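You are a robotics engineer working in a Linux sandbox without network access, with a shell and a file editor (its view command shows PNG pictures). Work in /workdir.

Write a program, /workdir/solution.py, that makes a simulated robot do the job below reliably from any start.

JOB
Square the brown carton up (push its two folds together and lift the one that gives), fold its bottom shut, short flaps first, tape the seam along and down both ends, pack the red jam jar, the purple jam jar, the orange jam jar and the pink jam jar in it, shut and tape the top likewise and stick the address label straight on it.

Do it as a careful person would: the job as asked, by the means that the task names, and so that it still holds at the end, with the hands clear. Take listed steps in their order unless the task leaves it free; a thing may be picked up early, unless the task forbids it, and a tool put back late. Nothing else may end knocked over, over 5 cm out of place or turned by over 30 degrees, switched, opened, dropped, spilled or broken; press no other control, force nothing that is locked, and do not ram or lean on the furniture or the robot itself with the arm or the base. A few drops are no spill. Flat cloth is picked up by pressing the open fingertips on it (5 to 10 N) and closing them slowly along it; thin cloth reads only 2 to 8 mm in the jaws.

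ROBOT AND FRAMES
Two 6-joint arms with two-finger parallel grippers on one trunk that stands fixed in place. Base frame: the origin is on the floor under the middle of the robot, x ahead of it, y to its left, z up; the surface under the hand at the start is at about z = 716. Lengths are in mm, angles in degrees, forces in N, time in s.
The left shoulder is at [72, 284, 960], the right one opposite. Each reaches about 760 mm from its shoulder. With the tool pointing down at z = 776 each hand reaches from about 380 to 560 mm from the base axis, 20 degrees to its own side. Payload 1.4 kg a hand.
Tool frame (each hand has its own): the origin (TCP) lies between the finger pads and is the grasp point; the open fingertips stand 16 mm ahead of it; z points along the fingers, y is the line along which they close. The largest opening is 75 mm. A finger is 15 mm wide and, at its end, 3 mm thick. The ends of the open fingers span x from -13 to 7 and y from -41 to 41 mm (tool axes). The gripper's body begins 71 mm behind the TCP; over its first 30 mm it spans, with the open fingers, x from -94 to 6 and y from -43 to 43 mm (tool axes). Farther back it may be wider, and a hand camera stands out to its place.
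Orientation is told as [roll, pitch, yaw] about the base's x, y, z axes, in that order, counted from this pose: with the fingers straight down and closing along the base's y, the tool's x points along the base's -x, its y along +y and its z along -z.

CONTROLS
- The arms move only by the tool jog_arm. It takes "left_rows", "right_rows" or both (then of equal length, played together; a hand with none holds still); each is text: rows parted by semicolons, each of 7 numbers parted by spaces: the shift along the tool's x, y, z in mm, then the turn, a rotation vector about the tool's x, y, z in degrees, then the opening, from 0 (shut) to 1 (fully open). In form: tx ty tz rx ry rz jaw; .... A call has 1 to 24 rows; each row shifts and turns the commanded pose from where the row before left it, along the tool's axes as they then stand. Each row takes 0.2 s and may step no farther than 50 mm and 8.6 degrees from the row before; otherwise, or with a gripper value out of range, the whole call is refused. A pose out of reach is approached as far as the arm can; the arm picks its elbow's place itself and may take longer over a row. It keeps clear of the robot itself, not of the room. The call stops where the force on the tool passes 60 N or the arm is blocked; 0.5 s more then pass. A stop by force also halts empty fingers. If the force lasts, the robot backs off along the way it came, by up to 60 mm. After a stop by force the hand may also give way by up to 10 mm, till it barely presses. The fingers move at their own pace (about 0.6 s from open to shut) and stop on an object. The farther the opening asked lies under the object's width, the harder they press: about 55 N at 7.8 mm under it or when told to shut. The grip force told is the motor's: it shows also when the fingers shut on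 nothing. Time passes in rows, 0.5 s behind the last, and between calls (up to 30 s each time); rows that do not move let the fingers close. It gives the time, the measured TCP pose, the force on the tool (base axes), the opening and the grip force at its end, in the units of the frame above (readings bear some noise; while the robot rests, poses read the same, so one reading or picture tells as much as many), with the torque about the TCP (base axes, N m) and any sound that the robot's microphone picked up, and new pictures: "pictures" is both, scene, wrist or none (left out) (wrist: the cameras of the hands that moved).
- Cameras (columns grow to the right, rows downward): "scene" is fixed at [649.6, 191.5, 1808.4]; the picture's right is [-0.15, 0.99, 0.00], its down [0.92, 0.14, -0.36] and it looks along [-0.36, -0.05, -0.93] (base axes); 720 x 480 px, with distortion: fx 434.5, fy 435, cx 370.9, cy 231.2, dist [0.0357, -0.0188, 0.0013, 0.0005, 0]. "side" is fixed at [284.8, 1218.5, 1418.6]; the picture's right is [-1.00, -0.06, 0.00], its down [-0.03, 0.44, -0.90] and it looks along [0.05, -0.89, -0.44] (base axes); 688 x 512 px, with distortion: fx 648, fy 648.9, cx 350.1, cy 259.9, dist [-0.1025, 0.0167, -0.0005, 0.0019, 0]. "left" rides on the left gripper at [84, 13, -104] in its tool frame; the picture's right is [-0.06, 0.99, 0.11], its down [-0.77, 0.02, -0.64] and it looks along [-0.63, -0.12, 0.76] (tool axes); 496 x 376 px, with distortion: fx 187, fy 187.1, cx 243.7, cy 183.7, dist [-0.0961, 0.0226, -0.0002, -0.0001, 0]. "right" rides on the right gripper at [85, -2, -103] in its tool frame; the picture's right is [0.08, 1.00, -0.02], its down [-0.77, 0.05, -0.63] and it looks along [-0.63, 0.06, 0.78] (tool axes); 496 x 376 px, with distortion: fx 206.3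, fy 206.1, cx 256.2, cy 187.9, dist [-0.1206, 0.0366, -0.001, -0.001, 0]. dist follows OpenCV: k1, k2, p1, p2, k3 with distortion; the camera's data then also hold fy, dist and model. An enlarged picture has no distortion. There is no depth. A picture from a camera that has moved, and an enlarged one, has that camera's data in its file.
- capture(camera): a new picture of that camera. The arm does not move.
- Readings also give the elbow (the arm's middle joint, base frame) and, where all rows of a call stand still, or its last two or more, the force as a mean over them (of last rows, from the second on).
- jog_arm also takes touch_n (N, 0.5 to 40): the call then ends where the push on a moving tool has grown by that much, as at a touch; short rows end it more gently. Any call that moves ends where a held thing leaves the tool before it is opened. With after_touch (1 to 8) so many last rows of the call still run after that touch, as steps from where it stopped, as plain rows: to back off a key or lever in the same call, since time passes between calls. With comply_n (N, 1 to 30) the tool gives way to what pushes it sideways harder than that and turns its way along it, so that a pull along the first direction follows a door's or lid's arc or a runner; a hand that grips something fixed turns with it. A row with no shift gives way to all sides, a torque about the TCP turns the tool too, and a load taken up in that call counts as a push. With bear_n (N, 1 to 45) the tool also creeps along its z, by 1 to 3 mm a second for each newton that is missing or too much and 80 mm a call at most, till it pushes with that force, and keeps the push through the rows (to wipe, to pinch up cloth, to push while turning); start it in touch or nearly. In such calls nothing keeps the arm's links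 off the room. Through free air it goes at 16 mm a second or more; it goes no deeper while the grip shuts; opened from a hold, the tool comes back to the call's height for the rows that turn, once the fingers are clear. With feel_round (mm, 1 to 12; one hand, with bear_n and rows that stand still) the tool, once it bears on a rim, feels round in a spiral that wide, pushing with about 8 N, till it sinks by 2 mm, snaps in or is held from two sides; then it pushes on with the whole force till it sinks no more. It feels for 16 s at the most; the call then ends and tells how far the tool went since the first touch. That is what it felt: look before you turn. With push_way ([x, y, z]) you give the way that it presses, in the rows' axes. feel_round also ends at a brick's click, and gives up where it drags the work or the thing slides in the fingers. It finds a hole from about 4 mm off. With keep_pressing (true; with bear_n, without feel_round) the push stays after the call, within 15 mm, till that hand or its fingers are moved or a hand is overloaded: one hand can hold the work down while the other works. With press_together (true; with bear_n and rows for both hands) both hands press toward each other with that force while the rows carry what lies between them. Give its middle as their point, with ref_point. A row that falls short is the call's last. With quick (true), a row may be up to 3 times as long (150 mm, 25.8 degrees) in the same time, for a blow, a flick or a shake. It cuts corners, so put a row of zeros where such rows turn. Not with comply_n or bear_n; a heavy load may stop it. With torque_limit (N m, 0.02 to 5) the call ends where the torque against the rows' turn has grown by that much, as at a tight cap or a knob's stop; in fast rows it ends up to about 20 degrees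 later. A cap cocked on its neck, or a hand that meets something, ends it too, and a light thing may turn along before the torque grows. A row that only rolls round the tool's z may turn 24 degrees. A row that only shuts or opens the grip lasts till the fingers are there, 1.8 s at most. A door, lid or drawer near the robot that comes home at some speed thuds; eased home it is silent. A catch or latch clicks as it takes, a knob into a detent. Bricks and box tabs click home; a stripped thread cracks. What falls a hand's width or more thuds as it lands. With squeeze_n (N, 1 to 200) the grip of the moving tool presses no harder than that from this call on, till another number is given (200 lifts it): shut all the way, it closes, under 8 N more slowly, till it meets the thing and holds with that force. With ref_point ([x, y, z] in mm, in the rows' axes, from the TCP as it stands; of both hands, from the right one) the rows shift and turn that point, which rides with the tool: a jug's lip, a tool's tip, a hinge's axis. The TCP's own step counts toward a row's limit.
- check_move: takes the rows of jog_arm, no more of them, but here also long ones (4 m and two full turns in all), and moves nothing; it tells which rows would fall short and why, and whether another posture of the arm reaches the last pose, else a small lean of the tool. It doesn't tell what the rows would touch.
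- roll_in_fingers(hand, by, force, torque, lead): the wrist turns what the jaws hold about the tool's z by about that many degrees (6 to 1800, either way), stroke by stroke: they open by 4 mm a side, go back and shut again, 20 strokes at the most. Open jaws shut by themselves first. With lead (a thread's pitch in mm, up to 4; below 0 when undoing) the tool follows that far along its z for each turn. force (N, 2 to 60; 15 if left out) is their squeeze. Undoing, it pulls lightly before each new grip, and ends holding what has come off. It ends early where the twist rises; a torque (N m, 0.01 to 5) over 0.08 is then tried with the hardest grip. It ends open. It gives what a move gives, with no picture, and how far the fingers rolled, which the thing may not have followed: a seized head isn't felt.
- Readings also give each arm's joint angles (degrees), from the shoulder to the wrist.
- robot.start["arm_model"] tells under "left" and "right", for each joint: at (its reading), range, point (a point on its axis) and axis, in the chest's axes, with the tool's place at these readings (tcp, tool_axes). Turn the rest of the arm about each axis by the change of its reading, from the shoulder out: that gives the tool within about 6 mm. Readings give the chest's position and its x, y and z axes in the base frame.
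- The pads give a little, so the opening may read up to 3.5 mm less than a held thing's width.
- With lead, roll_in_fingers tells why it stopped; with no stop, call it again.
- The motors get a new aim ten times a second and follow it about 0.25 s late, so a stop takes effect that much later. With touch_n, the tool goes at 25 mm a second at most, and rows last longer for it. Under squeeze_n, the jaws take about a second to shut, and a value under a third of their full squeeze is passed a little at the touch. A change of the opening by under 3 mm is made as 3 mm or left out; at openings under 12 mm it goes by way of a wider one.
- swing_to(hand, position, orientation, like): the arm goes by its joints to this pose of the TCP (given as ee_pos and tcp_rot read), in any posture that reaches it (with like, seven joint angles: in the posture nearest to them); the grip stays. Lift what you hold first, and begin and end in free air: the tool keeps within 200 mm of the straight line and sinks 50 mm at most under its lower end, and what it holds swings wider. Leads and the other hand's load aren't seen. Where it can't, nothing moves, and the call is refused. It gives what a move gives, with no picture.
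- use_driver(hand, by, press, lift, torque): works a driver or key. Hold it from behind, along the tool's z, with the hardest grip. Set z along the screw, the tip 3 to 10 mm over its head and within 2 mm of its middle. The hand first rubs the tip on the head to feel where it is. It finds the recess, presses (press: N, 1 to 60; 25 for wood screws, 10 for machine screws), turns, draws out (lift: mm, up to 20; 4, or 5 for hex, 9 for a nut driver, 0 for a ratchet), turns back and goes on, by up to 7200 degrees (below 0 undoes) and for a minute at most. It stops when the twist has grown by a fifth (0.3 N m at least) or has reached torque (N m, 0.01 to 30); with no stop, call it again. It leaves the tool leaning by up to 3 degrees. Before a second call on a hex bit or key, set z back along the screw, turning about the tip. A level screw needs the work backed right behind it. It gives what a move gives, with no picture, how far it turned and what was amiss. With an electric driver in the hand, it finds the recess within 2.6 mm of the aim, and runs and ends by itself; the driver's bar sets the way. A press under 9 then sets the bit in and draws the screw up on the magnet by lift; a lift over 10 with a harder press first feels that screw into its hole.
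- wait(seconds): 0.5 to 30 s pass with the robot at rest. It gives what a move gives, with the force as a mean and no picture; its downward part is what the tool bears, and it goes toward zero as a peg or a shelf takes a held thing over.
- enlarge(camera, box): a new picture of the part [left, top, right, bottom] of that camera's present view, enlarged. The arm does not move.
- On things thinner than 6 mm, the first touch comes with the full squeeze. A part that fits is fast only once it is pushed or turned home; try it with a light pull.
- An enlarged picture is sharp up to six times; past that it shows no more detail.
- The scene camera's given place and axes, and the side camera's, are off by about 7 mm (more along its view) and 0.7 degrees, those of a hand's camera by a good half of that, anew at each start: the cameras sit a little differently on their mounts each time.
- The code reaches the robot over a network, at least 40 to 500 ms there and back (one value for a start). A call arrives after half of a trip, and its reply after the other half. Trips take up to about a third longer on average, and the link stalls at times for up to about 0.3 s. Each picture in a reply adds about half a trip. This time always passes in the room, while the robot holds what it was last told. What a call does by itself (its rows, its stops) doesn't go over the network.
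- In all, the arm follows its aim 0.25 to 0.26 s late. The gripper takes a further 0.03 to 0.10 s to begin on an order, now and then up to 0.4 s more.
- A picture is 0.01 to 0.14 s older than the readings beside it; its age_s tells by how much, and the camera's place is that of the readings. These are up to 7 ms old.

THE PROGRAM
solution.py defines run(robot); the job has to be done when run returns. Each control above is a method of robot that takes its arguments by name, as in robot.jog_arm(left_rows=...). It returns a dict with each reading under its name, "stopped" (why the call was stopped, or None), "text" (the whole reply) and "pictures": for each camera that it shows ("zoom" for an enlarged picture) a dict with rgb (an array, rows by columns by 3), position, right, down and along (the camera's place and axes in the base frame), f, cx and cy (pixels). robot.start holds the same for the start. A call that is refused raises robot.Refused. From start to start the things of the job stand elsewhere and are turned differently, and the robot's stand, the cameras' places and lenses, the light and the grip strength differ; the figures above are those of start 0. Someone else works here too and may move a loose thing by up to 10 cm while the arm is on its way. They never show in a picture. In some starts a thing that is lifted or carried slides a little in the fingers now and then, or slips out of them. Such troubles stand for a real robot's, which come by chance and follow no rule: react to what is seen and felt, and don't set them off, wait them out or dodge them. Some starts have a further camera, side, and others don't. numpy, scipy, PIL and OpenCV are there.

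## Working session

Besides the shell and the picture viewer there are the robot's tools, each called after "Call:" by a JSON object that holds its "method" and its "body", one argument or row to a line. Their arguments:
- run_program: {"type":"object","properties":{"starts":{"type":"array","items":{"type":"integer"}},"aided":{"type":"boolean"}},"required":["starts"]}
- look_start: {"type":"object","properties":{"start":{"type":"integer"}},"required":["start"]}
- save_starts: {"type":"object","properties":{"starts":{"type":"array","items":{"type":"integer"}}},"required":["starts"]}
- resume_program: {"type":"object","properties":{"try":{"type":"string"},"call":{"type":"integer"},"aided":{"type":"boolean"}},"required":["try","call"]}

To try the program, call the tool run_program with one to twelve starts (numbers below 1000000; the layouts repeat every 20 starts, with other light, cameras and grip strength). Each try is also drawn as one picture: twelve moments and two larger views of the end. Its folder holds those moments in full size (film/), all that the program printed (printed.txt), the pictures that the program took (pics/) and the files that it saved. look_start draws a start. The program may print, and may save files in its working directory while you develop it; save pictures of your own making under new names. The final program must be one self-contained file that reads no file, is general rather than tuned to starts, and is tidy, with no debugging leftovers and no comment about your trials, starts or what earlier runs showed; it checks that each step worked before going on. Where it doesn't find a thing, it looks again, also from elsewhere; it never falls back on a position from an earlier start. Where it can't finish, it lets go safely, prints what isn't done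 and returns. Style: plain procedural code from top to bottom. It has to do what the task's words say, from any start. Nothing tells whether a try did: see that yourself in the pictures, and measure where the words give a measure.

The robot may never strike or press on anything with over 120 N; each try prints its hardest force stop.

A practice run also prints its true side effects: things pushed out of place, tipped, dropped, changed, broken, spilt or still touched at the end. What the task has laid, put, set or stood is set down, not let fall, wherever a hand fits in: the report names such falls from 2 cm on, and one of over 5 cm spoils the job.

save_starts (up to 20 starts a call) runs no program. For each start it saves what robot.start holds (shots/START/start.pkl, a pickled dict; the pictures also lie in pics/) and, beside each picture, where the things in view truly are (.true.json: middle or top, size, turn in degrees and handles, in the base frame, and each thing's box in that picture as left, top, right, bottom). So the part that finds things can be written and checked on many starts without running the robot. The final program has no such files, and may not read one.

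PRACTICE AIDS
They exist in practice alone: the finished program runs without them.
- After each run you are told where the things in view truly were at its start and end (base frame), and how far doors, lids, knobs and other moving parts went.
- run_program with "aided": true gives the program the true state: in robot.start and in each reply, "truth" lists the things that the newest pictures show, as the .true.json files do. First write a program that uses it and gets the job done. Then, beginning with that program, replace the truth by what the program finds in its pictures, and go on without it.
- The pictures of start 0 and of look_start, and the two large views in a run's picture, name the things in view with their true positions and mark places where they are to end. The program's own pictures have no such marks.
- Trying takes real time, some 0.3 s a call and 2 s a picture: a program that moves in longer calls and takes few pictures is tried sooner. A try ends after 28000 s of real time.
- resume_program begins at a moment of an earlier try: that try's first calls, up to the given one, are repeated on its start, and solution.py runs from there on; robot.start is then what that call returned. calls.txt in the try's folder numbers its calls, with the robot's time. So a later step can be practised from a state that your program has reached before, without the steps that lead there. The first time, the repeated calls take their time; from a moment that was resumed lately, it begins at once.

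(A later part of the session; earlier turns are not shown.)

```bash
cd /workdir && cat src/e_plan.py src/g_fold.py
```

```text
# ---------------------------------------------------------------- holds, and places that leave room for them

def hold(hand, point, R, jaw=0.0, push=0 * UP, at=FINGERTIP):
    """What a hand is to do, told in the axes of the thing that it works on."""
    return hand, point, R, jaw, push, at


def shifted(holds, by, back=0.0):
    """Holds moved aside and drawn back along the fingers, without their push."""
    return [hold(hand, point + by - back * R[:, 2], R, jaw, at=at) for hand, point, R, jaw, _, at in holds]


def opposed(left, right, squeeze):
    """Two holds that also squeeze along the level line between them."""
    line = unit((right[1] - left[1]) * (1, 1, 0)) * squeeze
    return [(*one[:4], one[4] + side * line, one[5]) for one, side in ((left, 1), (right, -1))]


ROOM = (0 * X, np.eye(3))


def moved(frame, holds):
    """Holds on a thing, told in the axes in which its frame is."""
    origin, A = frame
    return [(hand, origin + A @ point, A @ R, jaw, A @ push, at) for hand, point, R, jaw, push, at in holds]


def waypoints(frame, holds):
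    ways = {}
    for one in moved(frame, holds):
        ways.setdefault(one[0], []).append(tip(*one))
    return ways


def reach(robot, frame, holds, **options):
    """Swings the hands to a hold each."""
    swing(robot, **{hand: way[0] for hand, way in waypoints(frame, holds).items()}, **options)


def work(robot, frame, *stages, step=12.0, **options):
    """Moves the hands through their holds, stage by stage."""
    move(robot, **waypoints(frame, sum(stages, [])), step=step, **options)


def lag_of(frame, one):
    """How far a hand has yet to go to a hold."""
    return one[1] - (fingertip(one[0], one[5]) - frame[0]) @ frame[1]


def home_in(robot, frame, holds, touch=0 * X, step=8.0, **options):
    """Moves a hand through holds and on, till it has made up its lag behind the last one.
    Gives the frame, moved to where the hand met the thing in the direction of a touch."""
    hand, point, R, jaw, push, at = holds[-1]
    work(robot, frame, holds, step=step, **options)
    lead = 0 * X
    for _ in range(4):
        lag = lag_of(frame, holds[-1])
        met = touch * (lag @ touch)
        log("   lag", fm(lag))  #DEV
        if norm(lag) > 45:
            break
        if norm(lag - met) < 6:
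            return frame[0] - frame[1] @ met, frame[1]
        lead = lead + 0.8 * (lag - met)
        work(robot, frame, [hold(hand, point + lead, R, jaw, push, at)], step=step)
    if norm(lag - met) > 15:
        raise Trouble("the hand is held back")
    return frame[0] - frame[1] @ met, frame[1]


def approach(robot, frame, holds, locate):
    """Brings the hands near a thing and looks again from there, till it has stayed where it was. Gives its frame."""
    for _ in range(4):
        reach(robot, frame, holds)
        before, frame = frame, locate(robot)
        if norm(frame[0] - before[0]) < 10 and norm(rotvec(before[1].T @ frame[1])) < 6:
            reach(robot, frame, holds)
            return frame
    raise Trouble("the thing does not stay in its place")


def take_up(frame, holds, spheres, weight=0.0, middle=FINGERTIP):
    """Notes what a hand has taken with a hold: its balls and middle in the tool's axes, and where it can be put back."""
    hand = holds[0][0]
    S["load"][hand], S["taken"][hand] = (spheres, weight * UP, middle), moved(frame, holds)


def let_loose(hand):
    S["load"][hand] = EMPTY
    S["taken"].pop(hand, None)


def sweep(first, last, step=8):
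    return np.linspace(first, last, 2 + int(abs(last - first) / step))


def grid(*ranges):
    return np.stack(np.meshgrid(*ranges, indexing="ij"), axis=-1).reshape(-1, len(ranges)).astype(float)


def placed(places, local):
    """Balls given in a thing's own axes, for each x, y and yaw of it on the table."""
    return carried(places * (1, 1, 0) + UP * S["table"], about(2, places[..., 2]), local)


def best_place(places, bulk, stages, but=(), cost=0.0):
    """The place of a thing that leaves most room round its bulk and for the hands at the stages of a step, and that room.
    Degrees to a joint's limit count like millimetres."""
    A, spheres = about(2, places[:, 2]), placed(places, bulk)

    def postures(hand, point, R, jaw, push, at):
        q = joints(hand, places * (1, 1, 0) + UP * S["table"] + A @ (point - R @ at), A @ R)
        return hand, q, q + give(hand, q, push * UP, at), jaw

    stages = [[postures(*one) for one in stage] for stage in stages]
    least = np.vstack([room(spheres, None, but)[1:], (on_map(S["on table"], spheres) + 6 * bulk[:, 2]).min(axis=1),
                       *[slack(q).min(axis=1) + 20 for stage in stages for _, _, q, _ in stage]]).min(axis=0).clip(None, 30)
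    checked = np.zeros(len(places), bool)
    while not checked[best := (least - cost).argmax()]:
        some = np.argsort(np.where(checked, np.inf, cost - least))[:60]
        checked[some] = True
        for stage in stages:
            arms, asked = [balls(hand, q[some], jaw) for hand, q, _, jaw in stage], [(hand, q[some], jaw) for hand, _, q, jaw in stage]
            gaps = [room(arm, None, but)[2:] for arm in arms] + [box_gap(balls(*one), *beam(one[0])) + 15 for one in asked]
            gaps += [balls_gap(*arms) + 14, arms_gap(asked)] if len(arms) == 2 else []
            least[some] = np.vstack([least[some], *gaps]).min(axis=0)
    return places[best], least[best]


def ease(holds, but=("carton",)):
    """The least room that holds, told in the room's axes, leave the hands."""
    arms = [(hand, joints(hand, point - R @ at, R), jaw) for hand, point, R, jaw, _, at in holds]
    return min(min(slack(q).min() + 20, room(balls(hand, q, jaw), hand, but)[1:].min() + 10) for hand, q, jaw in arms)


def easiest(options, stages_of, enough=25):
    """The first option whose stages leave the hands enough room, or else most."""
    return max(options, key=lambda option: min(ease(sum(stages_of(option), [])), enough))


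# ---------------------------------------------------------------- standing the carton up

# A standing carton's frame lies at its middle, with x along the seam, away from the robot. The flaps that are up count as the top ones.
ON_FLAPS, ON_BOTTOM, HALF_BULK, PINCH_HIGH = HALF_HIGH + FLAP, HALF_HIGH + CARD, vec(104, 79, 125), 102


def resting(middle, turned, skew, below, above):
    """The numbers of a carton with its middle at a place."""
    numbers = np.r_[0, 0, 0, turned, skew, np.full(4, below), above]
    numbers[PLACE] = middle - carton_slabs(numbers)[0][:4].mean(axis=0)
    return numbers


def carton_frame():
    return carton_slabs(S["carton"])[0][:4].mean(axis=0), about(2, S["carton"][YAW])


def see_standing(robot, cameras=HANDS, free=None, others=()):
    taped = S["carton"][BOTTOM][0] > 45
    doubt = np.r_[20, 20, 1.0 * taped, 10, 1.5 * taped, 0, 1 if taped else 12, np.zeros(4), np.full(4, 4)]
    see_carton(robot, doubt, cameras, cameras if free is None else free, others)
    return carton_frame()


def watch_carton(robot, hands=HANDS):
    swing(robot, **{hand: watching(hand, carton_frame()[0]) for hand in hands})


def flap_pinch(hand, end, slant, jaw, skew=90.0):
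    """A hand's fingers astride the upright short flap at the far (1) or the near (-1) end, slanting in from the hand's side."""
    side, A = (1 if hand == "left" else -1), about(2, 90 - skew)
    point = end * HALF_LONG * X + side * 15 * A[:, 1] + PINCH_HIGH * UP
    return [hold(hand, point, A @ lean(-side * Y, slant, side * Y), jaw, at=0 * X)]


def pinch_flap(robot, hand):
    grip(robot, **{hand: 0.0})
    if opening(hand) < 1.0:
        raise Trouble("the flap was missed")


SLANTS = (52, 60, 44, 68, 36)


def uprighting(hand, askew):
    """The frames through which the carton goes from lying to standing, told by the short wall that a hand holds.
    A pinch that comes askew by some degrees first turns the carton on the table."""
    wall, W, _ = (part[3 if hand == "left" else 1] for part in carton_slabs(S["carton"]))
    B = np.column_stack([W[:, 2], -W[:, 0], -W[:, 1]]) @ about(1, askew)
    wall, (goal, E) = wall - PINCH_HIGH * (W[:, 1] + B[:, 2]), lying(S["spot"] - (0, 0, 10), ON_FLAPS)
    frames = [(wall + HALF_LONG * B[:, 0], B)]
    for part in np.linspace(0, 1, 13):
        A = from_rotvec(rotvec(E @ B.T) * part) @ B
        middle = wall + (goal - HALF_LONG * E[:, 0] - wall) * part + HALF_LONG * A[:, 0]
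        middle[2] = S["table"] + np.interp(part, (0, 0.5, 1), (8, 25, 16)) + np.abs(A[2]) @ HALF_BULK
        frames.append((middle, A))
    return frames + [(middle - 14 * UP, A)]


def stand_up(robot):
    """Takes the squared carton by a bottom flap and stands it on its top flaps."""
    def merit(option):
        hand, slant, askew = option
        frames, bulk = uprighting(hand, askew)[::2], grid(*np.linspace(-HALF_BULK, HALF_BULK, 5).T, [0])
        gap = min(room(carried(*frame, bulk), None, ("carton",))[1:].min() for frame in frames)
        return min(ease([moved(frame, flap_pinch(hand, -1, slant, 0.8))[0] for frame in frames]), 20) + min(gap, 10) / 2 - askew / 3

    hand, slant, askew = max([(hand, slant, askew) for hand in HANDS[::-1] for slant in SLANTS for askew in range(0, 30, 5)], key=merit)
    log("pinch", hand, slant, askew, round(merit((hand, slant, askew)) + askew / 3))  #DEV
    around, pinch = (flap_pinch(hand, -1, slant, jaw) for jaw in (0.8, 0.0))
    swing(robot, **{other(hand): aside(other(hand))})
    approach(robot, uprighting(hand, askew)[0], shifted(around, 0, 70), lambda robot: see_lying(robot) and uprighting(hand, askew)[0])
    frames = uprighting(hand, askew)
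    work(robot, frames[0], shifted(around, 0, 70), around)
    pinch_flap(robot, hand)
    peek(robot, "pinched")  #DEV
    work(robot, ROOM, *[moved(frame, pinch) for frame in frames[1:]], step=15)
    peek(robot, "stood")  #DEV
    grip(robot, **{hand: 0.8})
    work(robot, frames[-1], shifted(around, 30 * UP, 45))
    side = 1 if hand == "left" else -1
    note_carton(resting(lying(S["spot"], ON_FLAPS)[0], (S["spot"][2] - 6 - 6 * side, 90, 0), 94 - 6 * side, 0, -17 * vec(1 + side, 0, 1 - side, 0)))


def wall_clamp(x, z, squeeze, out=0.0, bearing=0.0):
    """Fingertips on both long walls, between which the carton can swing."""
    return opposed(hold("left", vec(x, 78.5 + out, z), lean(vec(0.3, -1, 0), 48, -X), 0.0, UP * bearing),
                   hold("right", vec(x, -78.5 - out, z), lean(vec(0.3, 1, 0), 48, -X), 0.0, UP * bearing), squeeze)


def move_by_flaps(robot, goal):
    """Takes the open carton by both short flaps, squares it and stands it at a goal."""
    frame, skew = carton_frame(), S["carton"][SKEW]
    grasps = [(hand, end, easiest(SLANTS, lambda slant: [moved(at, flap_pinch(hand, end, slant, 0.8, skew)) for at in (frame, goal)]))
              for hand, end in zip(HANDS, (1, -1))]

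    def pinches(jaw, skew):
        return sum((flap_pinch(*grasp, jaw, skew) for grasp in grasps), [])

    frame = approach(robot, frame, shifted(pinches(0.8, skew), 35 * UP, 45), see_standing)
    work(robot, frame, pinches(0.8, skew))
    grip(robot, 0.0, 0.0)
    peek(robot, "both")  #DEV
    work(robot, ROOM, moved(frame, shifted(pinches(0.0, skew), 10 * UP)), moved(goal, shifted(pinches(0.0, 90 - 0.8 * (skew - 90)), 10 * UP)),
         moved(goal, shifted(pinches(0.0, 90), 10 * UP) + pinches(0.0, 90)), degrees=4)
    peek(robot, "trued")  #DEV
    grip(robot, 0.6, 0.6)
    work(robot, goal, shifted(pinches(0.6, 90), 35 * UP, 45))


def move_by_walls(robot, goal):
    reach(robot, carton_frame(), wall_clamp(0, 30, 0, 40))
    work(robot, carton_frame(), wall_clamp(0, 10, 0, 15), wall_clamp(0, 10, 0), wall_clamp(0, 10, 7))
    work(robot, goal, wall_clamp(0, 10, 7), wall_clamp(0, 10, 7), wall_clamp(0, 10, 0), wall_clamp(0, 30, 0, 40))


def set_right(robot):
    """Stands the carton square on the spot where it is worked on."""
    for _ in range(4):
        watch_carton(robot)
        middle, upright = see_standing(robot)[0], flap(NEAR) < 10
        goal = lying(S["spot"], middle[2] - S["table"])
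        off = max(norm(middle - goal[0]) / 16, abs(S["carton"][YAW] - S["spot"][2]) / 5, upright * abs(S["carton"][SKEW] - 90) / 3)
        if off < (1 if upright else 1.5):
            return
        (move_by_flaps if upright else move_by_walls)(robot, goal)
        note_carton(resting(goal[0], (S["spot"][2], 90, 0), 90, S["carton"][BOTTOM][0], S["carton"][TOP]))
    raise Trouble("the carton does not stand square")


# ---------------------------------------------------------------- folding

ALL = LEFT, FAR, RIGHT, NEAR = [0, 1, 2, 3]
SHORT_HINGE = 44.4
ELASTIC = 14.0      # degrees that a flap folds before its crease yields


def flap_push(hand, hinge, out, angle, radius, R, force, jaw=0.0, at=FINGERTIP):
    """A finger on the outside of a flap that is folded in by an angle."""
    along, normal = UP * cos(angle) - out * sin(angle), out * cos(angle) + UP * sin(angle)
    return hold(hand, hinge + along * radius + normal * 3 + UP * 2 * sin(angle), R, jaw, -force * normal, at)


def pushing(one, push):
    return (*one[:4], push, one[5])


def bearing_down(one, share=0.25):
    """A hold whose push is turned a little downward, so that the carton neither tips nor slides."""
    level, down = one[4] * (1, 1, 0), -one[4][2]
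    return pushing(one, unit(level) * max(norm(level) - share * down, 0) - UP * (down + share * norm(level)))


def far_pinch(jaw, force=0.0):
    return hold("left", vec(HALF_LONG, 10, SHORT_HINGE + 58), lean(-Y, 28, Y), jaw, -UP * force)


def near_folder(angle, force, radius=66, jaw=0.0):
    return flap_push("right", vec(-HALF_LONG, -14, SHORT_HINGE), -X, angle, radius, lean(vec(1, 0.4, 0), 35, -Y), force, jaw, vec(0, -39 * jaw, 16))


def near_holder(angle, force, jaw=0.55):
    """The right hand with one finger on the near short flap and the other before the near wall, which keeps the carton from sliding."""
    return near_folder(angle, force, 28, jaw)


def far_folder(angle, force, radius=66):
    """The open left hand with one finger on the far short flap."""
    return bearing_down(flap_push("left", vec(HALF_LONG, 10, SHORT_HINGE), X, angle, radius, lean(-Y, 28, Y), force, 1.0, vec(0, 40, 16)))


def both_holder(force):
    """The open left hand with a finger on each short flap."""
    return hold("left", vec(0, 10, SHORT_HINGE + 2), lean(-Y, 28, Y), 1.0, -UP * force)


def right_bender(angle, jaw, force=0.0):
    """The right hand's fingers astride the near end of the right long flap, turning with it."""
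    A = about(0, -angle)
    return [hold("right", vec(-77, -HALF_SHORT, HALF_HIGH) + 54 * A[:, 2], A @ lean(X, 60, -X), jaw, -UP * force, 0 * X)]


def right_finger(angle, force, radius, x=0.0, roll=0.0):
    way = vec(0.3, 1, 0)
    return bearing_down(flap_push("right", vec(x, -HALF_SHORT, HALF_HIGH), -Y, angle, radius, lean(way, 39, way) @ about(2, roll), force))


def right_folder(angle, force):
    """The right hand on the right long flap, rolled so that its camera passes the left hand."""
    return right_finger(angle, force, np.interp(angle, (50, 90), (60, 50)), roll=20)


def left_folder(angle, force):
    return bearing_down(flap_push("left", vec(0, HALF_SHORT, HALF_HIGH), Y, angle, np.interp(angle, (-30, 10, 90), (53, 59, 56)), lean(-Y, 37, -X), force), 0.1)


def seam_holder(force, angle=90.0):
    """The right hand's fingers over the edge of the right long flap; when it is shut, they lie across the seam."""
    return [right_finger(angle, force, 87, 30)]


def side_holder(force):
    return [right_finger(90, force, 27)]


def spreaders(angle, force):
    """Fingertips inside both long flaps, which they bend outward by an angle."""
    return opposed(*[flap_push(hand, vec(0, side * HALF_SHORT, HALF_HIGH), -side * Y, angle - flap(which), 55, lean(-side * Y, 12, -X), 0)
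                     for hand, side, which in (("left", 1, LEFT), ("right", -1, RIGHT))], -force)


def sprung(angles):
    """Where flaps come to rest after they have been folded to some angles."""
    return np.minimum(angles, np.maximum(0.7 * (angles - ELASTIC), 0))


def flap(which):
    return S["carton"][TOP][which]


def with_flap(which, angle):
    numbers = S["carton"].copy()
    numbers[TOP][which] = angle
    return numbers


def note_flap(which, angle):
    note_carton(with_flap(which, angle))


def see_flaps(robot):
    """Finds where each flap has come to rest after the hands have let go."""
    watch_carton(robot)
    see_standing(robot, others=[with_flap(ALL, sprung(flap(ALL)))])
    for which in (LEFT, RIGHT, FAR, NEAR):
        see_standing(robot, others=[with_flap(which, angle) for angle in (0, 25, 50, -25)])


def is_shut(robot):
    """Whether the flaps, all folded by now, stay down without the hands."""
    watch_carton(robot)
    see_standing(robot, others=[with_flap([LEFT, RIGHT], sprung(90))])
    return flap(ALL).min() > 75


def fold(robot, frame, anchor, folder, which, goal, force):
    """Folds a flap to an angle while the other hand holds the carton, pushing harder or softer as the flap lags or leads."""
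    def pair(angle):
        pusher = folder(angle, np.interp(angle, (rest, yielding), (0, force)))
        return opposed(anchor, pushing(pusher, pusher[4] * UP), max(pusher[4] @ inward, 0))

    upright, shut, rest, yielding = folder(0, 0)[1], folder(90, 0)[1], flap(which), max(flap(which), 0) / 0.7 + ELASTIC
    inward, hinge = unit((shut - upright) * (1, 1, 0)), vec(*upright[:2], shut[2])
    angles = [rest] + [angle for angle in (24, 58) if yielding < angle < goal - 15] + [goal]
    for first, last in zip(angles, angles[1:]):
        way = sweep(first, last, 4)
        note_flap(which, last)
        for _ in range(4):
            work(robot, frame, *map(pair, way))
            finger = upright - lag_of(frame, folder(0, 0)) + lag_of(frame, anchor) * (1, 1, 0) - hinge
            lag = wrap(last - atan(finger @ inward, finger[2]))
            tell_fold(robot, frame, pair(last)[::-1], last, force, lag)  #DEV
            force, way = np.clip(force + lag * (0.08 + 0.12 * sin(last) ** 2), 2, 10), [last]
            if lag < 9:
                break
        if not -22 < lag < 16:
            raise Trouble("the flap does not fold")
    note_flap(which, goal - lag)


def spread_long_flaps(robot):
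    """Bends the long flaps outward, since one that leans in catches the edges of the short ones."""
    inside = spreaders(-22, 0)
    frame = approach(robot, carton_frame(), shifted(inside, 60 * UP), see_standing)
    work(robot, frame, inside, spreaders(0, 0), spreaders(14, 6), spreaders(22, 6), spreaders(22, 6), spreaders(0, 0), inside, shifted(inside, 60 * UP), step=8)
    note_flap([LEFT, RIGHT], flap([LEFT, RIGHT]) - 6)
    peek(robot, "spread")  #DEV


def crease_near_flap(robot):
    """Holds the carton by the far short flap, folds the near one and lets both go."""
    ready = [far_pinch(0.7)] + shifted([near_folder(flap(NEAR), 0)], -30 * X)
    frame = approach(robot, carton_frame(), shifted(ready, 55 * UP), see_standing)
    work(robot, frame, ready)
    pinch_flap(robot, "left")
    fold(robot, frame, far_pinch(0.0, 6), near_folder, NEAR, 92, 5)
    work(robot, frame, [near_folder(80, 1), near_folder(65, 0)], shifted([near_folder(55, 0)], vec(-6, 0, 8)), [far_pinch(0.0)], step=8)
    grip(robot, 1.0)
    note_flap(NEAR, sprung(flap(NEAR)))


def fold_short_flaps(robot):
    """Holds the carton by the near short flap and folds the far one. The open left hand is left holding both down."""
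    ready = shifted([far_folder(flap(FAR), 0)], 10 * X) + shifted([near_holder(60, 0, 0.85)], vec(-11, 0, 7))
    if flap(NEAR) < 40:
        crease_near_flap(robot)
    else:
        approach(robot, carton_frame(), shifted(ready, 70 * UP), see_standing)
    frame, radius = carton_frame(), 62
    work(robot, frame, ready, [near_holder(65, 0, 0.85), near_holder(75, 3, 0.85), near_holder(90, 6, 0.85), near_holder(90, 6)], step=8)
    peek(robot, "near")  #DEV
    note_flap(NEAR, 90)
    fold(robot, frame, near_holder(90, 6), far_folder, FAR, 90, 4.5)
    for tries_left in (3, 2, 1, 0):
        frame = see_standing(robot, ())
        off = abs(lag_of(frame, both_holder(0))[0])
        log("off", round(lag_of(frame, both_holder(0))[0]))  #DEV
        if off < 6.5:
            break
        if off > 25 or not tries_left:
            raise Trouble("the fingers do not come down on both short flaps")
        work(robot, frame, [far_folder(angle, 0) for angle in (80, 60, 45)], [far_folder(angle, max(angle - 55, 0) / 10, radius) for angle in sweep(45, 90)])
        radius -= lag_of(frame, both_holder(0))[0]
    work(robot, frame, [both_holder(4), both_holder(6), near_holder(90, 2), near_holder(90, 0)], shifted([near_holder(90, 0)], vec(-30, 0, 110)))
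    peek(robot, "short")  #DEV


def bend_long_flap(robot, frame):
    """Breaks the right long flap's stiff crease by turning it between the fingers, which does not shove the carton."""
    reach(robot, frame, shifted(right_bender(flap(RIGHT), 0.6), 0, 60))
    work(robot, frame, right_bender(flap(RIGHT), 0.6))
    pinch_flap(robot, "right")
    work(robot, frame, *[right_bender(angle, 0.0, 5) for angle in sweep(flap(RIGHT), 46)], right_bender(26, 0.0), degrees=4)
    grip(robot, right=0.5)
    work(robot, frame, shifted(right_bender(26, 0.5), 0, 60))
    note_flap(RIGHT, sprung(46))
    peek(robot, "bent")  #DEV


def trap_short_flaps(robot):
    """Folds the right long flap over the short ones while the left hand draws out from under it."""
    frame = see_standing(robot, ("right",))
    if flap(RIGHT) < 16:
        bend_long_flap(robot, frame)
    reach(robot, frame, shifted([right_folder(flap(RIGHT), 0)], vec(0, -30, 30)))
    work(robot, frame, shifted([right_folder(flap(RIGHT), 0)], -15 * Y))
    holding = shifted([both_holder(0)], -lag_of(frame, both_holder(0)) * X)
    fold(robot, frame, pushing(*holding, -6.5 * UP), right_folder, RIGHT, 66, 6.8)
    work(robot, frame, [pushing(*holding, -6.5 * UP), pushing(right_folder(66, 0), -12 * UP)])
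    work(robot, frame, shifted(holding, vec(0, 22, 54)), shifted(holding, vec(0, 60, 120)), shifted([left_folder(flap(LEFT), 0)], vec(0, 40, 60)),
         [pushing(right_folder(angle, 0), -12 * UP) for angle in (68, 76, 90)], step=15)
    peek(robot, "out")  #DEV


def fold_flaps(robot):
    """Folds the short flaps, and the long ones over them. The right hand is left holding the seam shut."""
    if flap(RIGHT) < 40:
        fold_short_flaps(robot)
        trap_short_flaps(robot)
    else:
        approach(robot, carton_frame(), shifted([left_folder(flap(LEFT), 0), right_folder(45, 0)], 25 * UP, 45), see_standing)
        work(robot, carton_frame(), [pushing(right_folder(angle, 0), (45 - angle) / 4.5 * UP) for angle in sweep(45, 90)])
    frame = carton_frame()
    log("flat", fm(lag_of(frame, right_folder(90, 0))))  #DEV
    if abs(lag_of(frame, right_folder(90, 0))[2]) > 12:
        raise Trouble("the long flap has slipped from the finger")
    note_flap([FAR, RIGHT, NEAR], 90)
    frame = see_standing(robot, ("left",))
    reach(robot, frame, shifted([left_folder(flap(LEFT), 0)], vec(0, 40, 60)))
    work(robot, frame, shifted([left_folder(flap(LEFT), 0)], 25 * Y), [right_folder(90, 14)])
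    fold(robot, frame, right_folder(90, 14), left_folder, LEFT, 88, 6.5 if abs(flap(LEFT)) < 20 else 4)
    work(robot, frame, [left_folder(90, 11), right_folder(90, 9)])
    note_flap(ALL, 90)
    robot.wait(seconds=6)
    frame = see_standing(robot, ())
    work(robot, frame, *[shifted([right_folder(angle, 0)], UP * (90 - angle) / 3) for angle in (75, 60, 45)], shifted(seam_holder(0, 45), 8 * UP),
         *[seam_holder((angle - 50) / 8, angle) for angle in sweep(50, 90)], seam_holder(16))
    if max(abs(lag_of(frame, one)[2]) for one in seam_holder(0) + [left_folder(90, 0)]) > 12:
        raise Trouble("the long flaps do not lie flat")
    work(robot, frame, [left_folder(90, 0)], shifted([left_folder(90, 0)], vec(0, 60, 70)), step=15)
    peek(robot, "held", ("scene", "left"))  #DEV
```

```bash
cd /workdir && cat src/d_survey.py src/f_square.py src/k_job.py
```

```text
# ---------------------------------------------------------------- getting to know the arms

def survey_postures(robot, hand, points, steepness, distance, count):
    """Postures far apart from each other, on the hand's own side, from which its camera sees some points."""
    view, side = look(robot, hand), 1 if hand == "left" else -1
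    q = np.random.default_rng(1).uniform((-60, -15, 40, -78, 25, -112), (60, 85, 165, 78, 155, 112), (30000, 6))
    spheres = balls(hand, q)
    q = q[(room(spheres, hand).min(axis=0) > 40) & ((side * spheres[..., 1] - spheres[..., 3]).min(axis=1) > 45)]
    p, R = forward(hand, view["arms"][hand][0])
    eye, A = R.T @ (view["eye"] - p), R.T @ view["axes"]
    sights = []
    for p, R, spheres in zip(*forward(hand, q), balls(hand, q)):
        trial = dict(view, eye=p + R @ eye, axes=R @ A, balls=spheres[:16])
        away = trial["eye"] - points.mean(axis=0)
        steep = unit(away)[2]
        sights.append(in_sight(trial, points).mean() - 3 * abs(steep - np.clip(steep, *steepness)) - max(0, norm(away) - distance) / 300)
    q = q[np.array(sights) >= min(0.78, np.sort(sights)[-60])]
    scaled, chosen = q / vec(25, 25, 30, 40, 35, 70), [0]
    for _ in range(count):
        chosen.append(norm(scaled[:, None] - scaled[chosen]).min(axis=1).argmax())
    return sorted(q[chosen[1:]], key=lambda one: one[5])


def sighting(view):
    """The flat carton's pose in a camera's own axes, with the weights that its six numbers deserve, or None."""
    doubt = np.r_[30, 30, 30, 5, 5, 5, np.zeros(9)]
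    numbers, cover, share = fit([develop(view)], brown, upper_face, S["carton"], doubt, (60, 30, 15, 8, 4, 4))
    log("sight", view["n"], view["camera"], fm((numbers - S["carton"])[:6], 1), fm(np.sqrt(np.diag(cover)), 1), "%.2f" % share)  #DEV
    if share < 0.6:
        return None
    A, arm = carton_axes(numbers), np.radians(numbers[PLACE] - view["eye"])
    spin, wobble = np.eye(6), np.eye(6)
    spin[3:, 3:], wobble[:3, 3:] = A[:, [2, 0, 1]], np.cross(arm, np.eye(3))
    cover = 2 * spin @ cover @ spin.T + wobble * vec(0.7, 0.7, 0.7, 0.15, 0.15, 0.15) ** 2 @ wobble.T * (view["camera"] in HANDS)
    return view, (numbers[PLACE] - view["eye"]) @ view["axes"], view["axes"].T @ A, np.linalg.inv(np.linalg.cholesky(cover))


def calibrate(views):
    """Finds the arms' and the cameras' errors that make all pictures agree on the flat carton. Gives the pictures that do."""
    sightings = [found for found in map(sighting, views) if found]
    # For each arm: the joints' offsets, the base's shift and tilt, the camera's shift and turn. Then the scene camera's, and the hand cameras' scale.
    usual = np.r_[np.tile(np.r_[0, 0.25, 0.3, np.zeros(7), -0.7, np.zeros(6)], 2), np.zeros(6), 1.008]
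    spread = np.r_[np.tile(np.repeat([0.5, 2.2, 20, 0.3, 3, 0.25], [3, 3, 3, 2, 3, 3]), 2), 4, 4, 10, 0.45, 0.45, 0.45, 0.01]

    def misses(x):
        parts = [(x[4:] - usual) / spread]
        S["carton"][:4], S["mount"]["scene"] = x[:4], x[38:44]
        for hand, arm in zip(HANDS, x[4:38].reshape(2, -1)):
            S["offsets"][hand], S["mount"][hand] = arm[:6], arm[11:]
            S["base"][hand] = BASE[hand] + arm[6:9], from_rotvec(vec(*arm[9:11], 0))
            ahead = BASE[hand] + vec(280, 0, -100)
            parts.append((forward(hand, joints(hand, *rectified(hand, ahead, DOWN_POSE)) + arm[:6])[0] - ahead - 3 * UP) / 4)
        for view, place, A, weights in sightings:
            eye, C = camera_pose(view)
            parts.append(weights @ np.r_[eye + C @ place * x[44] ** (view["camera"] in HANDS) - x[:3], rotvec(C @ A @ about(2, -x[3]))])
        return np.concatenate(parts)

    solved = least_squares(misses, np.r_[S["carton"][:4], usual], loss="soft_l1", f_scale=2.0, ftol=1e-4, x_scale=np.r_[5, 5, 5, 1, spread])
    left_over = norm(misses(solved.x)[len(usual) + 6:].reshape(-1, 6))
    S["table"] = S["carton"][2] - CARD / 2
    log("calib", fm(S["carton"][:4], 1), fm(left_over), "scale %.3f" % solved.x[44], *[fm(a, 1) for a in solved.x[4:38].reshape(2, -1)])  #DEV
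    return [view for (view, *_), miss in zip(sightings, left_over) if miss < 8]


def overview(robot, hands=HANDS):
    """A picture of the whole table, with the arms out of the way."""
    swing(robot, **{hand: aside(hand) for hand in hands})
    S["scene"] = look(robot, "scene")
    return S["scene"]


def watching(hand, point, aside=0.0):
    """A waypoint from which a hand's camera, held high and some degrees to the side, looks toward a place."""
    way = about(2, aside) @ unit((point - BASE[hand]) * (1, 1, 0))
    place = vec(*(BASE[hand] + 270 * way)[:2], S["table"] + 290)
    return tip(hand, place, lean(way, 5, about(2, -1.5 * aside) @ -way))


def look_down(robot, hand, point):
    swing(robot, **{hand: watching(hand, point)})
    return look(robot, hand)


def search(robot, name, finder, hand, view=None):
    """What a finder gives: from the picture at hand, else with a hand out of the way, else from that hand's camera."""
    side = 1 if hand == "left" else -1
    for take in (lambda: view or look(robot, "scene"), lambda: overview(robot, [hand]),
                 lambda: look_down(robot, hand, vec(450, 150 * side, 0)), lambda: look_down(robot, hand, vec(450, 450 * side, 0))):
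        found = finder(robot, take())
        if found is not None:
            return found
    raise Trouble("the %s was not found" % name)


def get_to_know_arms(robot):
    """Looks at the flat carton from many postures, which shows the arms' and cameras' errors and the table's height."""
    S["things"] = {"low things": [(vec(500, 0, 700), np.eye(3), vec(500, 900, 130))], "placard": [(vec(900, 0, 700), np.eye(3), vec(320, 900, 320))],
                   "bench": [(vec(300, -900, 700), np.eye(3), vec(600, 440, 200))]}
    grip(robot, 0.0, 0.0)
    for _ in range(3):
        S["carton"] = search(robot, "carton", lambda _, view: find_flat_carton(view), "left", overview(robot))
        middle = S["carton"][PLACE] + 75 * carton_axes(S["carton"])[:, 0]
        views = [look(robot, "scene", middle, 260)]
        angles = np.arange(0, 360, 15)
        rim = np.column_stack([np.clip(250 * cos(angles), -180, 180), np.clip(180 * sin(angles), -130, 130), 0 * angles])
        for pair in zip(*[survey_postures(robot, hand, middle + rim @ carton_axes(S["carton"]).T, (0.55, 1), 480, 12) for hand in HANDS]):
            swing(robot, *[(*forward(hand, q), 0.0) for hand, q in zip(HANDS, pair)])
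            S["reading"] = robot.wait(seconds=0.5)
            views += [look(robot, hand) for hand in HANDS]
        calibrate(views)
        good = calibrate(views)
        tints = {camera: [view["tint"] for view in good if view["camera"] == camera] for camera in S["mount"]}
        if tints["scene"] and min(len(tints[hand]) for hand in HANDS) >= 8:
            S["tint"] = {camera: np.median(seen, axis=0) for camera, seen in tints.items()}
            return
    raise Trouble("the pictures of the carton do not agree")


def find_jars(robot, view, count):
    """The lids of the jars that are still to be packed; their size tells their height."""
    tray = lying(S["tray"], 40)[0]
    near = look(robot, "scene", tray, 210) if view["camera"] == "scene" else view
    height, (middle, A) = 74, carton_frame()
    for _ in range(2):
        lids = [lid for lid in find_lids(near, tray, 210, height) if box_gap(lid[None], middle, A, HALF_BULK) > -35][:count]
        if len(lids) < count:
            return None
        height = TRAY_FLOOR + JAR_SHAPE * np.mean(lids, axis=0)[3]
    return lids


def jar_boxes(lids):
    return [(lid[:3] - UP * 37, about(2, yaw), vec(27, 12, 37)) for lid in lids for yaw in (0, 45, 90, 135)]


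def see_jars(robot, view, count):
    S["tray"] = search(robot, "tray", find_tray, "right", view)
    lids = search(robot, "set of jars", lambda robot, view: find_jars(robot, view, count), "right", view)
    S["things"].update(tray=tray_boxes(S["tray"]), jars=jar_boxes(lids))
    return lids


def take_stock(robot):
    """Finds all things on the table."""
    view = overview(robot)
    S["on table"] = find_table(view)
    S["gun"] = search(robot, "tape gun", find_gun, "left", view)
    S["label"] = search(robot, "label", find_label, "left", view)
    see_jars(robot, view, 4)
    S["things"] = {"gun": gun_boxes(S["gun"]), "feeder": feeder_boxes(S["label"]), "tray": S["things"]["tray"], "jars": S["things"]["jars"]}
    known = covered(view, joined(carton_slabs(S["carton"]), *[slab(*box) for boxes in S["things"].values() for box in boxes]), 10)
    S["things"].update(placard=find_placard(view, known), cloth=find_cloth(view), bench=find_bench())


# ---------------------------------------------------------------- keeping track of the carton

def note_carton(numbers):
    S["carton"], S["things"]["carton"] = numbers, list(zip(*carton_slabs(numbers)))


def relocated(view, numbers):
    """The carton's numbers after a search for its shape all round the place where it was."""
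    seen, found = from_above(view, card), []
    for turned in range(-40, 41, 8):
        trial = numbers + turned * np.eye(15)[YAW]
        inside = distance_inside(covered(view, carton_slabs(trial), 0))
        weights = np.where(inside > 0, np.where(inside < 20, 1, 0.4), -1.0 * (inside > -20)).astype(np.float32)
        _, score, _, (j, i) = cv2.minMaxLoc(cv2.matchTemplate(np.pad(seen, 45), weights, cv2.TM_CCORR))
        trial[:2] += vec(i - 45, j - 45) * CELL * (view["eye"][2] - numbers[2]) / (view["eye"][2] - S["table"])
        found.append((score, *trial))
    return vec(*max(found)[1:])


def see_carton(robot, doubt, cameras=(), free=HANDS, others=()):
    """Measures the carton's numbers that are in doubt, starting from the known ones and from other guesses.
    If it is not plain to see, the free hands make way and look as well."""
    def fitted(guess):
        return fit(views, brown, carton_slabs, guess, doubt, (24, 14, 8, 5, 4))

    for enough, angle in ((0.55, 0), (0.42, 12), (0.42, 0)):
        middle = carton_slabs(S["carton"])[0].mean(axis=0)
        views = [look(robot, "scene", middle, 300)] + [look(robot, camera) for camera in cameras]
        fits = [fitted(guess) for guess in (S["carton"], *others)]
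        if max(share for *_, share in fits) < 0.8:
            fits += [fitted(fitted(relocated(views[0], guess))[0]) for guess in (S["carton"], *others[:1])]
        numbers, cover, share = max(fits, key=lambda found: found[2] + 0.05 * (found is fits[0]))
        tell_carton(views, numbers, doubt, cover, [f[2] for f in fits])  #DEV
        if share > enough and cover[0, 0] + cover[1, 1] < 16:
            return note_carton(numbers)
        cameras = free
        swing(robot, **{hand: watching(hand, middle, angle if hand == "left" else -angle) for hand in free})
    raise Trouble("the carton was not found")


def see_lying(robot):
    """The frame of the carton that lies on its front wall."""
    see_carton(robot, vec(20, 20, 0, 8, 0, 0, 20 * (S["carton"][SKEW] > 5), 0, 2, 10, 2, 0, 2, 2, 2))
    return lying(carton_place(), 0)


def carton_place():
    return S["carton"][[0, 1, YAW]]


# ---------------------------------------------------------------- squaring up

NEAR_PAD = vec(0, 37.5, 6)


def face_holder(force):
    return [hold("left", vec(75, 25, 9), lean(X, 40, -Y - X), 0.0, -UP * force)]


def flap_lifter(angle, force):
    """The open right hand with its near pad against the edge of the upper layer's long flap."""
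    inward, onward = vec(0, cos(angle), -sin(angle)), vec(0, sin(angle), cos(angle))
    push = force * (inward * np.interp(angle, (10, 45), (1, 0.1)) + onward * np.interp(angle, (0, 4, 25), (-0.4, 0.4, 1.7)))
    return [hold("right", vec(160, -HALF_HIGH, 9.5) - FLAP * inward, lean(Y, 14 + angle / 3, X), 1.0, push, NEAR_PAD)]


def layer_holder(x, force):
    return [hold("left", vec(x, -111, CARD), axes(vec(0.4, 0.68, -1), 0.15 * Y - X), 0.0, -UP * force)]


def fold_pusher(angle):
    push = vec(-np.interp(angle, (10, 45), (11, 6)), 0, np.interp(angle, (2, 14, 40), (0, 2, 0)))
    return [hold("right", vec(100 + 150 * cos(angle), -100, 150 * sin(angle) - 5), lean(-X, 15, -Y), 0.0, push)]


def wall_pusher(angle, force):
    part = np.interp(angle, (40, 90), (0, 1))
    point = 100 * X + (150 - 20 * part) * vec(cos(angle), 0, sin(angle)) - (1 - part) * vec(5, 0, 12) - 15 * Y
    push = force * (part * vec(-sin(angle), 0, cos(angle)) - 1.5 * (1 - part) * X)
    return [hold("right", point, lean(-X, 36, 0.5 * X - Y), 0.0, push)]


def squaring_place(places=grid(np.arange(420, 540, 10), np.arange(-90, 240, 10), np.arange(-110, -69, 5))):
    """The best of some places for squaring the flat carton up, and the room there."""
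    bulk = grid(np.linspace(-100, 250, 9), np.linspace(-124, 124, 7), [15], [0])
    bulk = np.vstack([bulk * (1, 1, 0.3, 1), *[grid([-103 - rise], np.linspace(-120, 120, 7), [rise], [-8]) for rise in (30, 58, 80, 106)]])
    stages = [face_holder(20) + shifted(flap_lifter(0, 0), -12 * Y), face_holder(20) + flap_lifter(70, 0),
              layer_holder(78, 22) + shifted(fold_pusher(2), 16 * X), fold_pusher(75), layer_holder(30, 22)]
    return best_place(places, bulk, stages, ("carton",), norm((places - carton_place()) * (1, 1, 3)) / 60)


def drag_flat(robot):
    """Slides the flat carton under two fingertips to where both hands can work on it."""
    def fingers(place, down=0.0, onward=vec(0, 0, 0), up=0.0):
        points, ahead = placed(np.array([place, place + onward / 10]), np.array([(-70, 25, 8, 0), (215, 25, 8, 0)]))[..., :3]
        lengths = norm(ahead - points)[:, None] + 0.2
        pushes = down * (0.4 + lengths / lengths.max()) * (0.66 * (ahead - points) / lengths - UP)
        return [tip(hand, point + UP * up, outward(hand, point), 0.0, push) for hand, point, push in zip(HANDS, points, pushes)]

    goal, most = squaring_place()
    log("flat goal", fm(goal), round(most))  #DEV
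    for _ in range(4):
        if squaring_place(carton_place()[None])[1] > min(most - 5, 15):
            return
        swing(robot, *fingers(carton_place(), up=60))
        see_lying(robot)
        start = carton_place()
        stages = [fingers(start, up=30), fingers(start), fingers(start, 4)]
        stages += [fingers(place, 6, goal - start) for place in np.linspace(start, goal, 6)]
        move(robot, *map(list, zip(*stages, fingers(goal, 4), fingers(goal), fingers(goal, up=60))), step=10)
        note_carton(np.r_[goal[:2], S["carton"][2], goal[2], S["carton"][TIP:]])
        see_lying(robot)


def open_folds(robot):
    """Bends up a flap of the upper layer, pins the lower layer there, and pushes the far fold in and up."""
    beside = shifted(flap_lifter(0, 0), -12 * Y)
    hover = shifted(face_holder(0) + beside, 45 * UP)
    frame = approach(robot, lying(carton_place(), 0), hover, see_lying)
    work(robot, frame, hover, face_holder(0) + beside, face_holder(20) + beside)
    work(robot, frame, flap_lifter(0, 0), *[flap_lifter(angle, 4) for angle in (0, *sweep(4, 66))], step=7, or_less=True)
    peek(robot, "lifted")  #DEV
    work(robot, frame, face_holder(20) + flap_lifter(52, 0), face_holder(0) + shifted(flap_lifter(45, 0), vec(0, -15, 15)),
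         shifted(face_holder(0) + flap_lifter(45, 0), vec(0, 0, 70)))
    S["carton"][BOTTOM][2] = -34
    beside = shifted(fold_pusher(2), 16 * X)
    hover = shifted(layer_holder(78, 0), 0, 50) + shifted(beside, 45 * UP)
    frame = approach(robot, see_lying(robot), hover, see_lying)
    work(robot, frame, hover, layer_holder(78, 0) + beside, layer_holder(78, 22) + shifted(fold_pusher(2), -3 * UP))
    peek(robot, "pinned")  #DEV
    work(robot, frame, *map(fold_pusher, sweep(2, 75)), step=7)
    peek(robot, "opened")  #DEV
    work(robot, frame, layer_holder(78, 22) + shifted(fold_pusher(65), 70 * X), layer_holder(78, 0), shifted(layer_holder(78, 0), 0, 50))
    S["carton"][SKEW] = 28


def set_creases(robot):
    """Pushes the half-open carton far over and holds it there, so that it springs back to square."""
    skew = S["carton"][SKEW]
    beside = shifted(wall_pusher(skew, 0), 35 * X)
    hover = shifted(layer_holder(30, 0), 0, 50) + shifted(beside, 30 * UP)
    frame = approach(robot, lying(carton_place(), 0), hover, see_lying)
    work(robot, frame, hover, layer_holder(30, 0) + beside, layer_holder(30, 22) + wall_pusher(skew, 0))
    work(robot, frame, *[wall_pusher(angle, 4) for angle in sweep(skew, 140)])
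    peek(robot, "over")  #DEV
    robot.wait(seconds=25)
    work(robot, frame, *[wall_pusher(angle, 2) for angle in sweep(132, 84)], shifted(wall_pusher(75, 0), 60 * X))
    work(robot, frame, layer_holder(30, 0), shifted(layer_holder(30, 0), 0, 50))
    S["carton"][SKEW] = 88


def square_up(robot):
    for _ in range(8):
        see_lying(robot)
        if S["carton"][SKEW] > 78:
            return
        if S["carton"][SKEW] > 17:
            set_creases(robot)
        else:
            drag_flat(robot)
            open_folds(robot)
    raise Trouble("the carton does not stay square")


# ---------------------------------------------------------------- the job

def look_round(robot):
    """Finds all things, and chooses where the carton is to stand and the gun to lie in the meantime."""
    get_to_know_arms(robot)
    take_stock(robot)
    note_carton(S["carton"])
    S["spot"], most = work_spot()
    log("spot", fm(S["spot"]), round(most))  #DEV
    S["park"], most = gun_park()
    log("park", fm(S["park"]), round(most))  #DEV
    S["gun's home"] = S["gun"] + min(short_of_room(S["gun"]), 35) * X


def ready_gun(robot):
    """Lays the gun out of the work's way, and so that it can be taken for taping."""
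    take_gun(robot, False)
    lay_gun(robot, False, S["park"])


def shut_and_tape(robot):
    tried = flap(ALL).max() > 15
    if tried:
        see_flaps(robot)
    set_right(robot)
    if tried and flap([FAR, NEAR]).min() < 8 and flap([LEFT, RIGHT]).min() > -20:
        spread_long_flaps(robot)
    fold_flaps(robot)
    tape_seam(robot)
    if not is_shut(robot):
        raise Trouble("the flaps are not shut")


def return_gun(robot):
    take_gun(robot, False)
    lay_gun(robot, False, S["gun's home"])


def clear_hand(robot, hand):
    """Eases the hands off what they press on. Then one of them puts back what it carries and draws away."""
    move(robot, *[(*pose(one), None) for one in HANDS], or_less=True)
    if S["load"][hand][1].any() and opening(hand) < 8:
        let_loose(hand)
    if hand in S["taken"]:
        work(robot, ROOM, [hold(hand, fingertip(hand) + 60 * UP, pose(hand)[1])], or_less=True)
        reach(robot, ROOM, shifted(S["taken"][hand], 40 * UP), step=22)
        work(robot, ROOM, S["taken"][hand], step=8, or_less=True)
        let_loose(hand)
    free = [hold(hand, fingertip(hand), pose(hand)[1], min(opening(hand) / 75 + 0.25, 1.0))]
    work(robot, ROOM, free, free, free, shifted(free, 40 * UP, 30), shifted(free, 100 * UP, 30), or_less=True)


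def let_go(robot):
    for hand in sorted(HANDS, key=lambda hand: hand in S["taken"]):
        for _ in range(2):
            try:
                clear_hand(robot, hand)
                break
            except (Trouble, robot.Refused) as trouble:
                print("The %s hand could not be cleared: %s." % (hand, trouble))


STEPS = [("find the things", look_round),
         ("lay the tape gun ready", ready_gun),
         ("square the carton up", square_up),
         ("stand the carton up", stand_up),
         ("shut and tape the bottom", shut_and_tape),
         ("turn the carton over", turn_over),
         ("set the carton straight", set_right),
         *[("pack the %s jam jar" % colour, lambda robot, colour=colour: pack_jar(robot, colour)) for colour in JAMS],
         ("shut and tape the top", shut_and_tape),
         ("put the tape gun back", return_gun),
         ("stick the label on", stick_label)]


def run(robot):
    robot = begin(robot)  #DEV
    wake(robot)
    for k, (name, step) in enumerate(STEPS):
        log("=====", k, name, round(time.time() - DEV["t0"]))  #DEV
        for _ in range(4):
            try:
                step(robot)
                break
            except (Trouble, robot.Refused) as trouble:
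                print("Could not %s: %s." % (name, trouble))
                log("TROUBLE", trouble, where(trouble))  #DEV
                let_go(robot)
        else:
            return print("Not done: %s." % ", ".join(name for name, _ in STEPS[k:]))
    print("The carton is packed, taped and labelled.")
    log("===== ALL DONE", round(time.time() - DEV["t0"]))  #DEV
```

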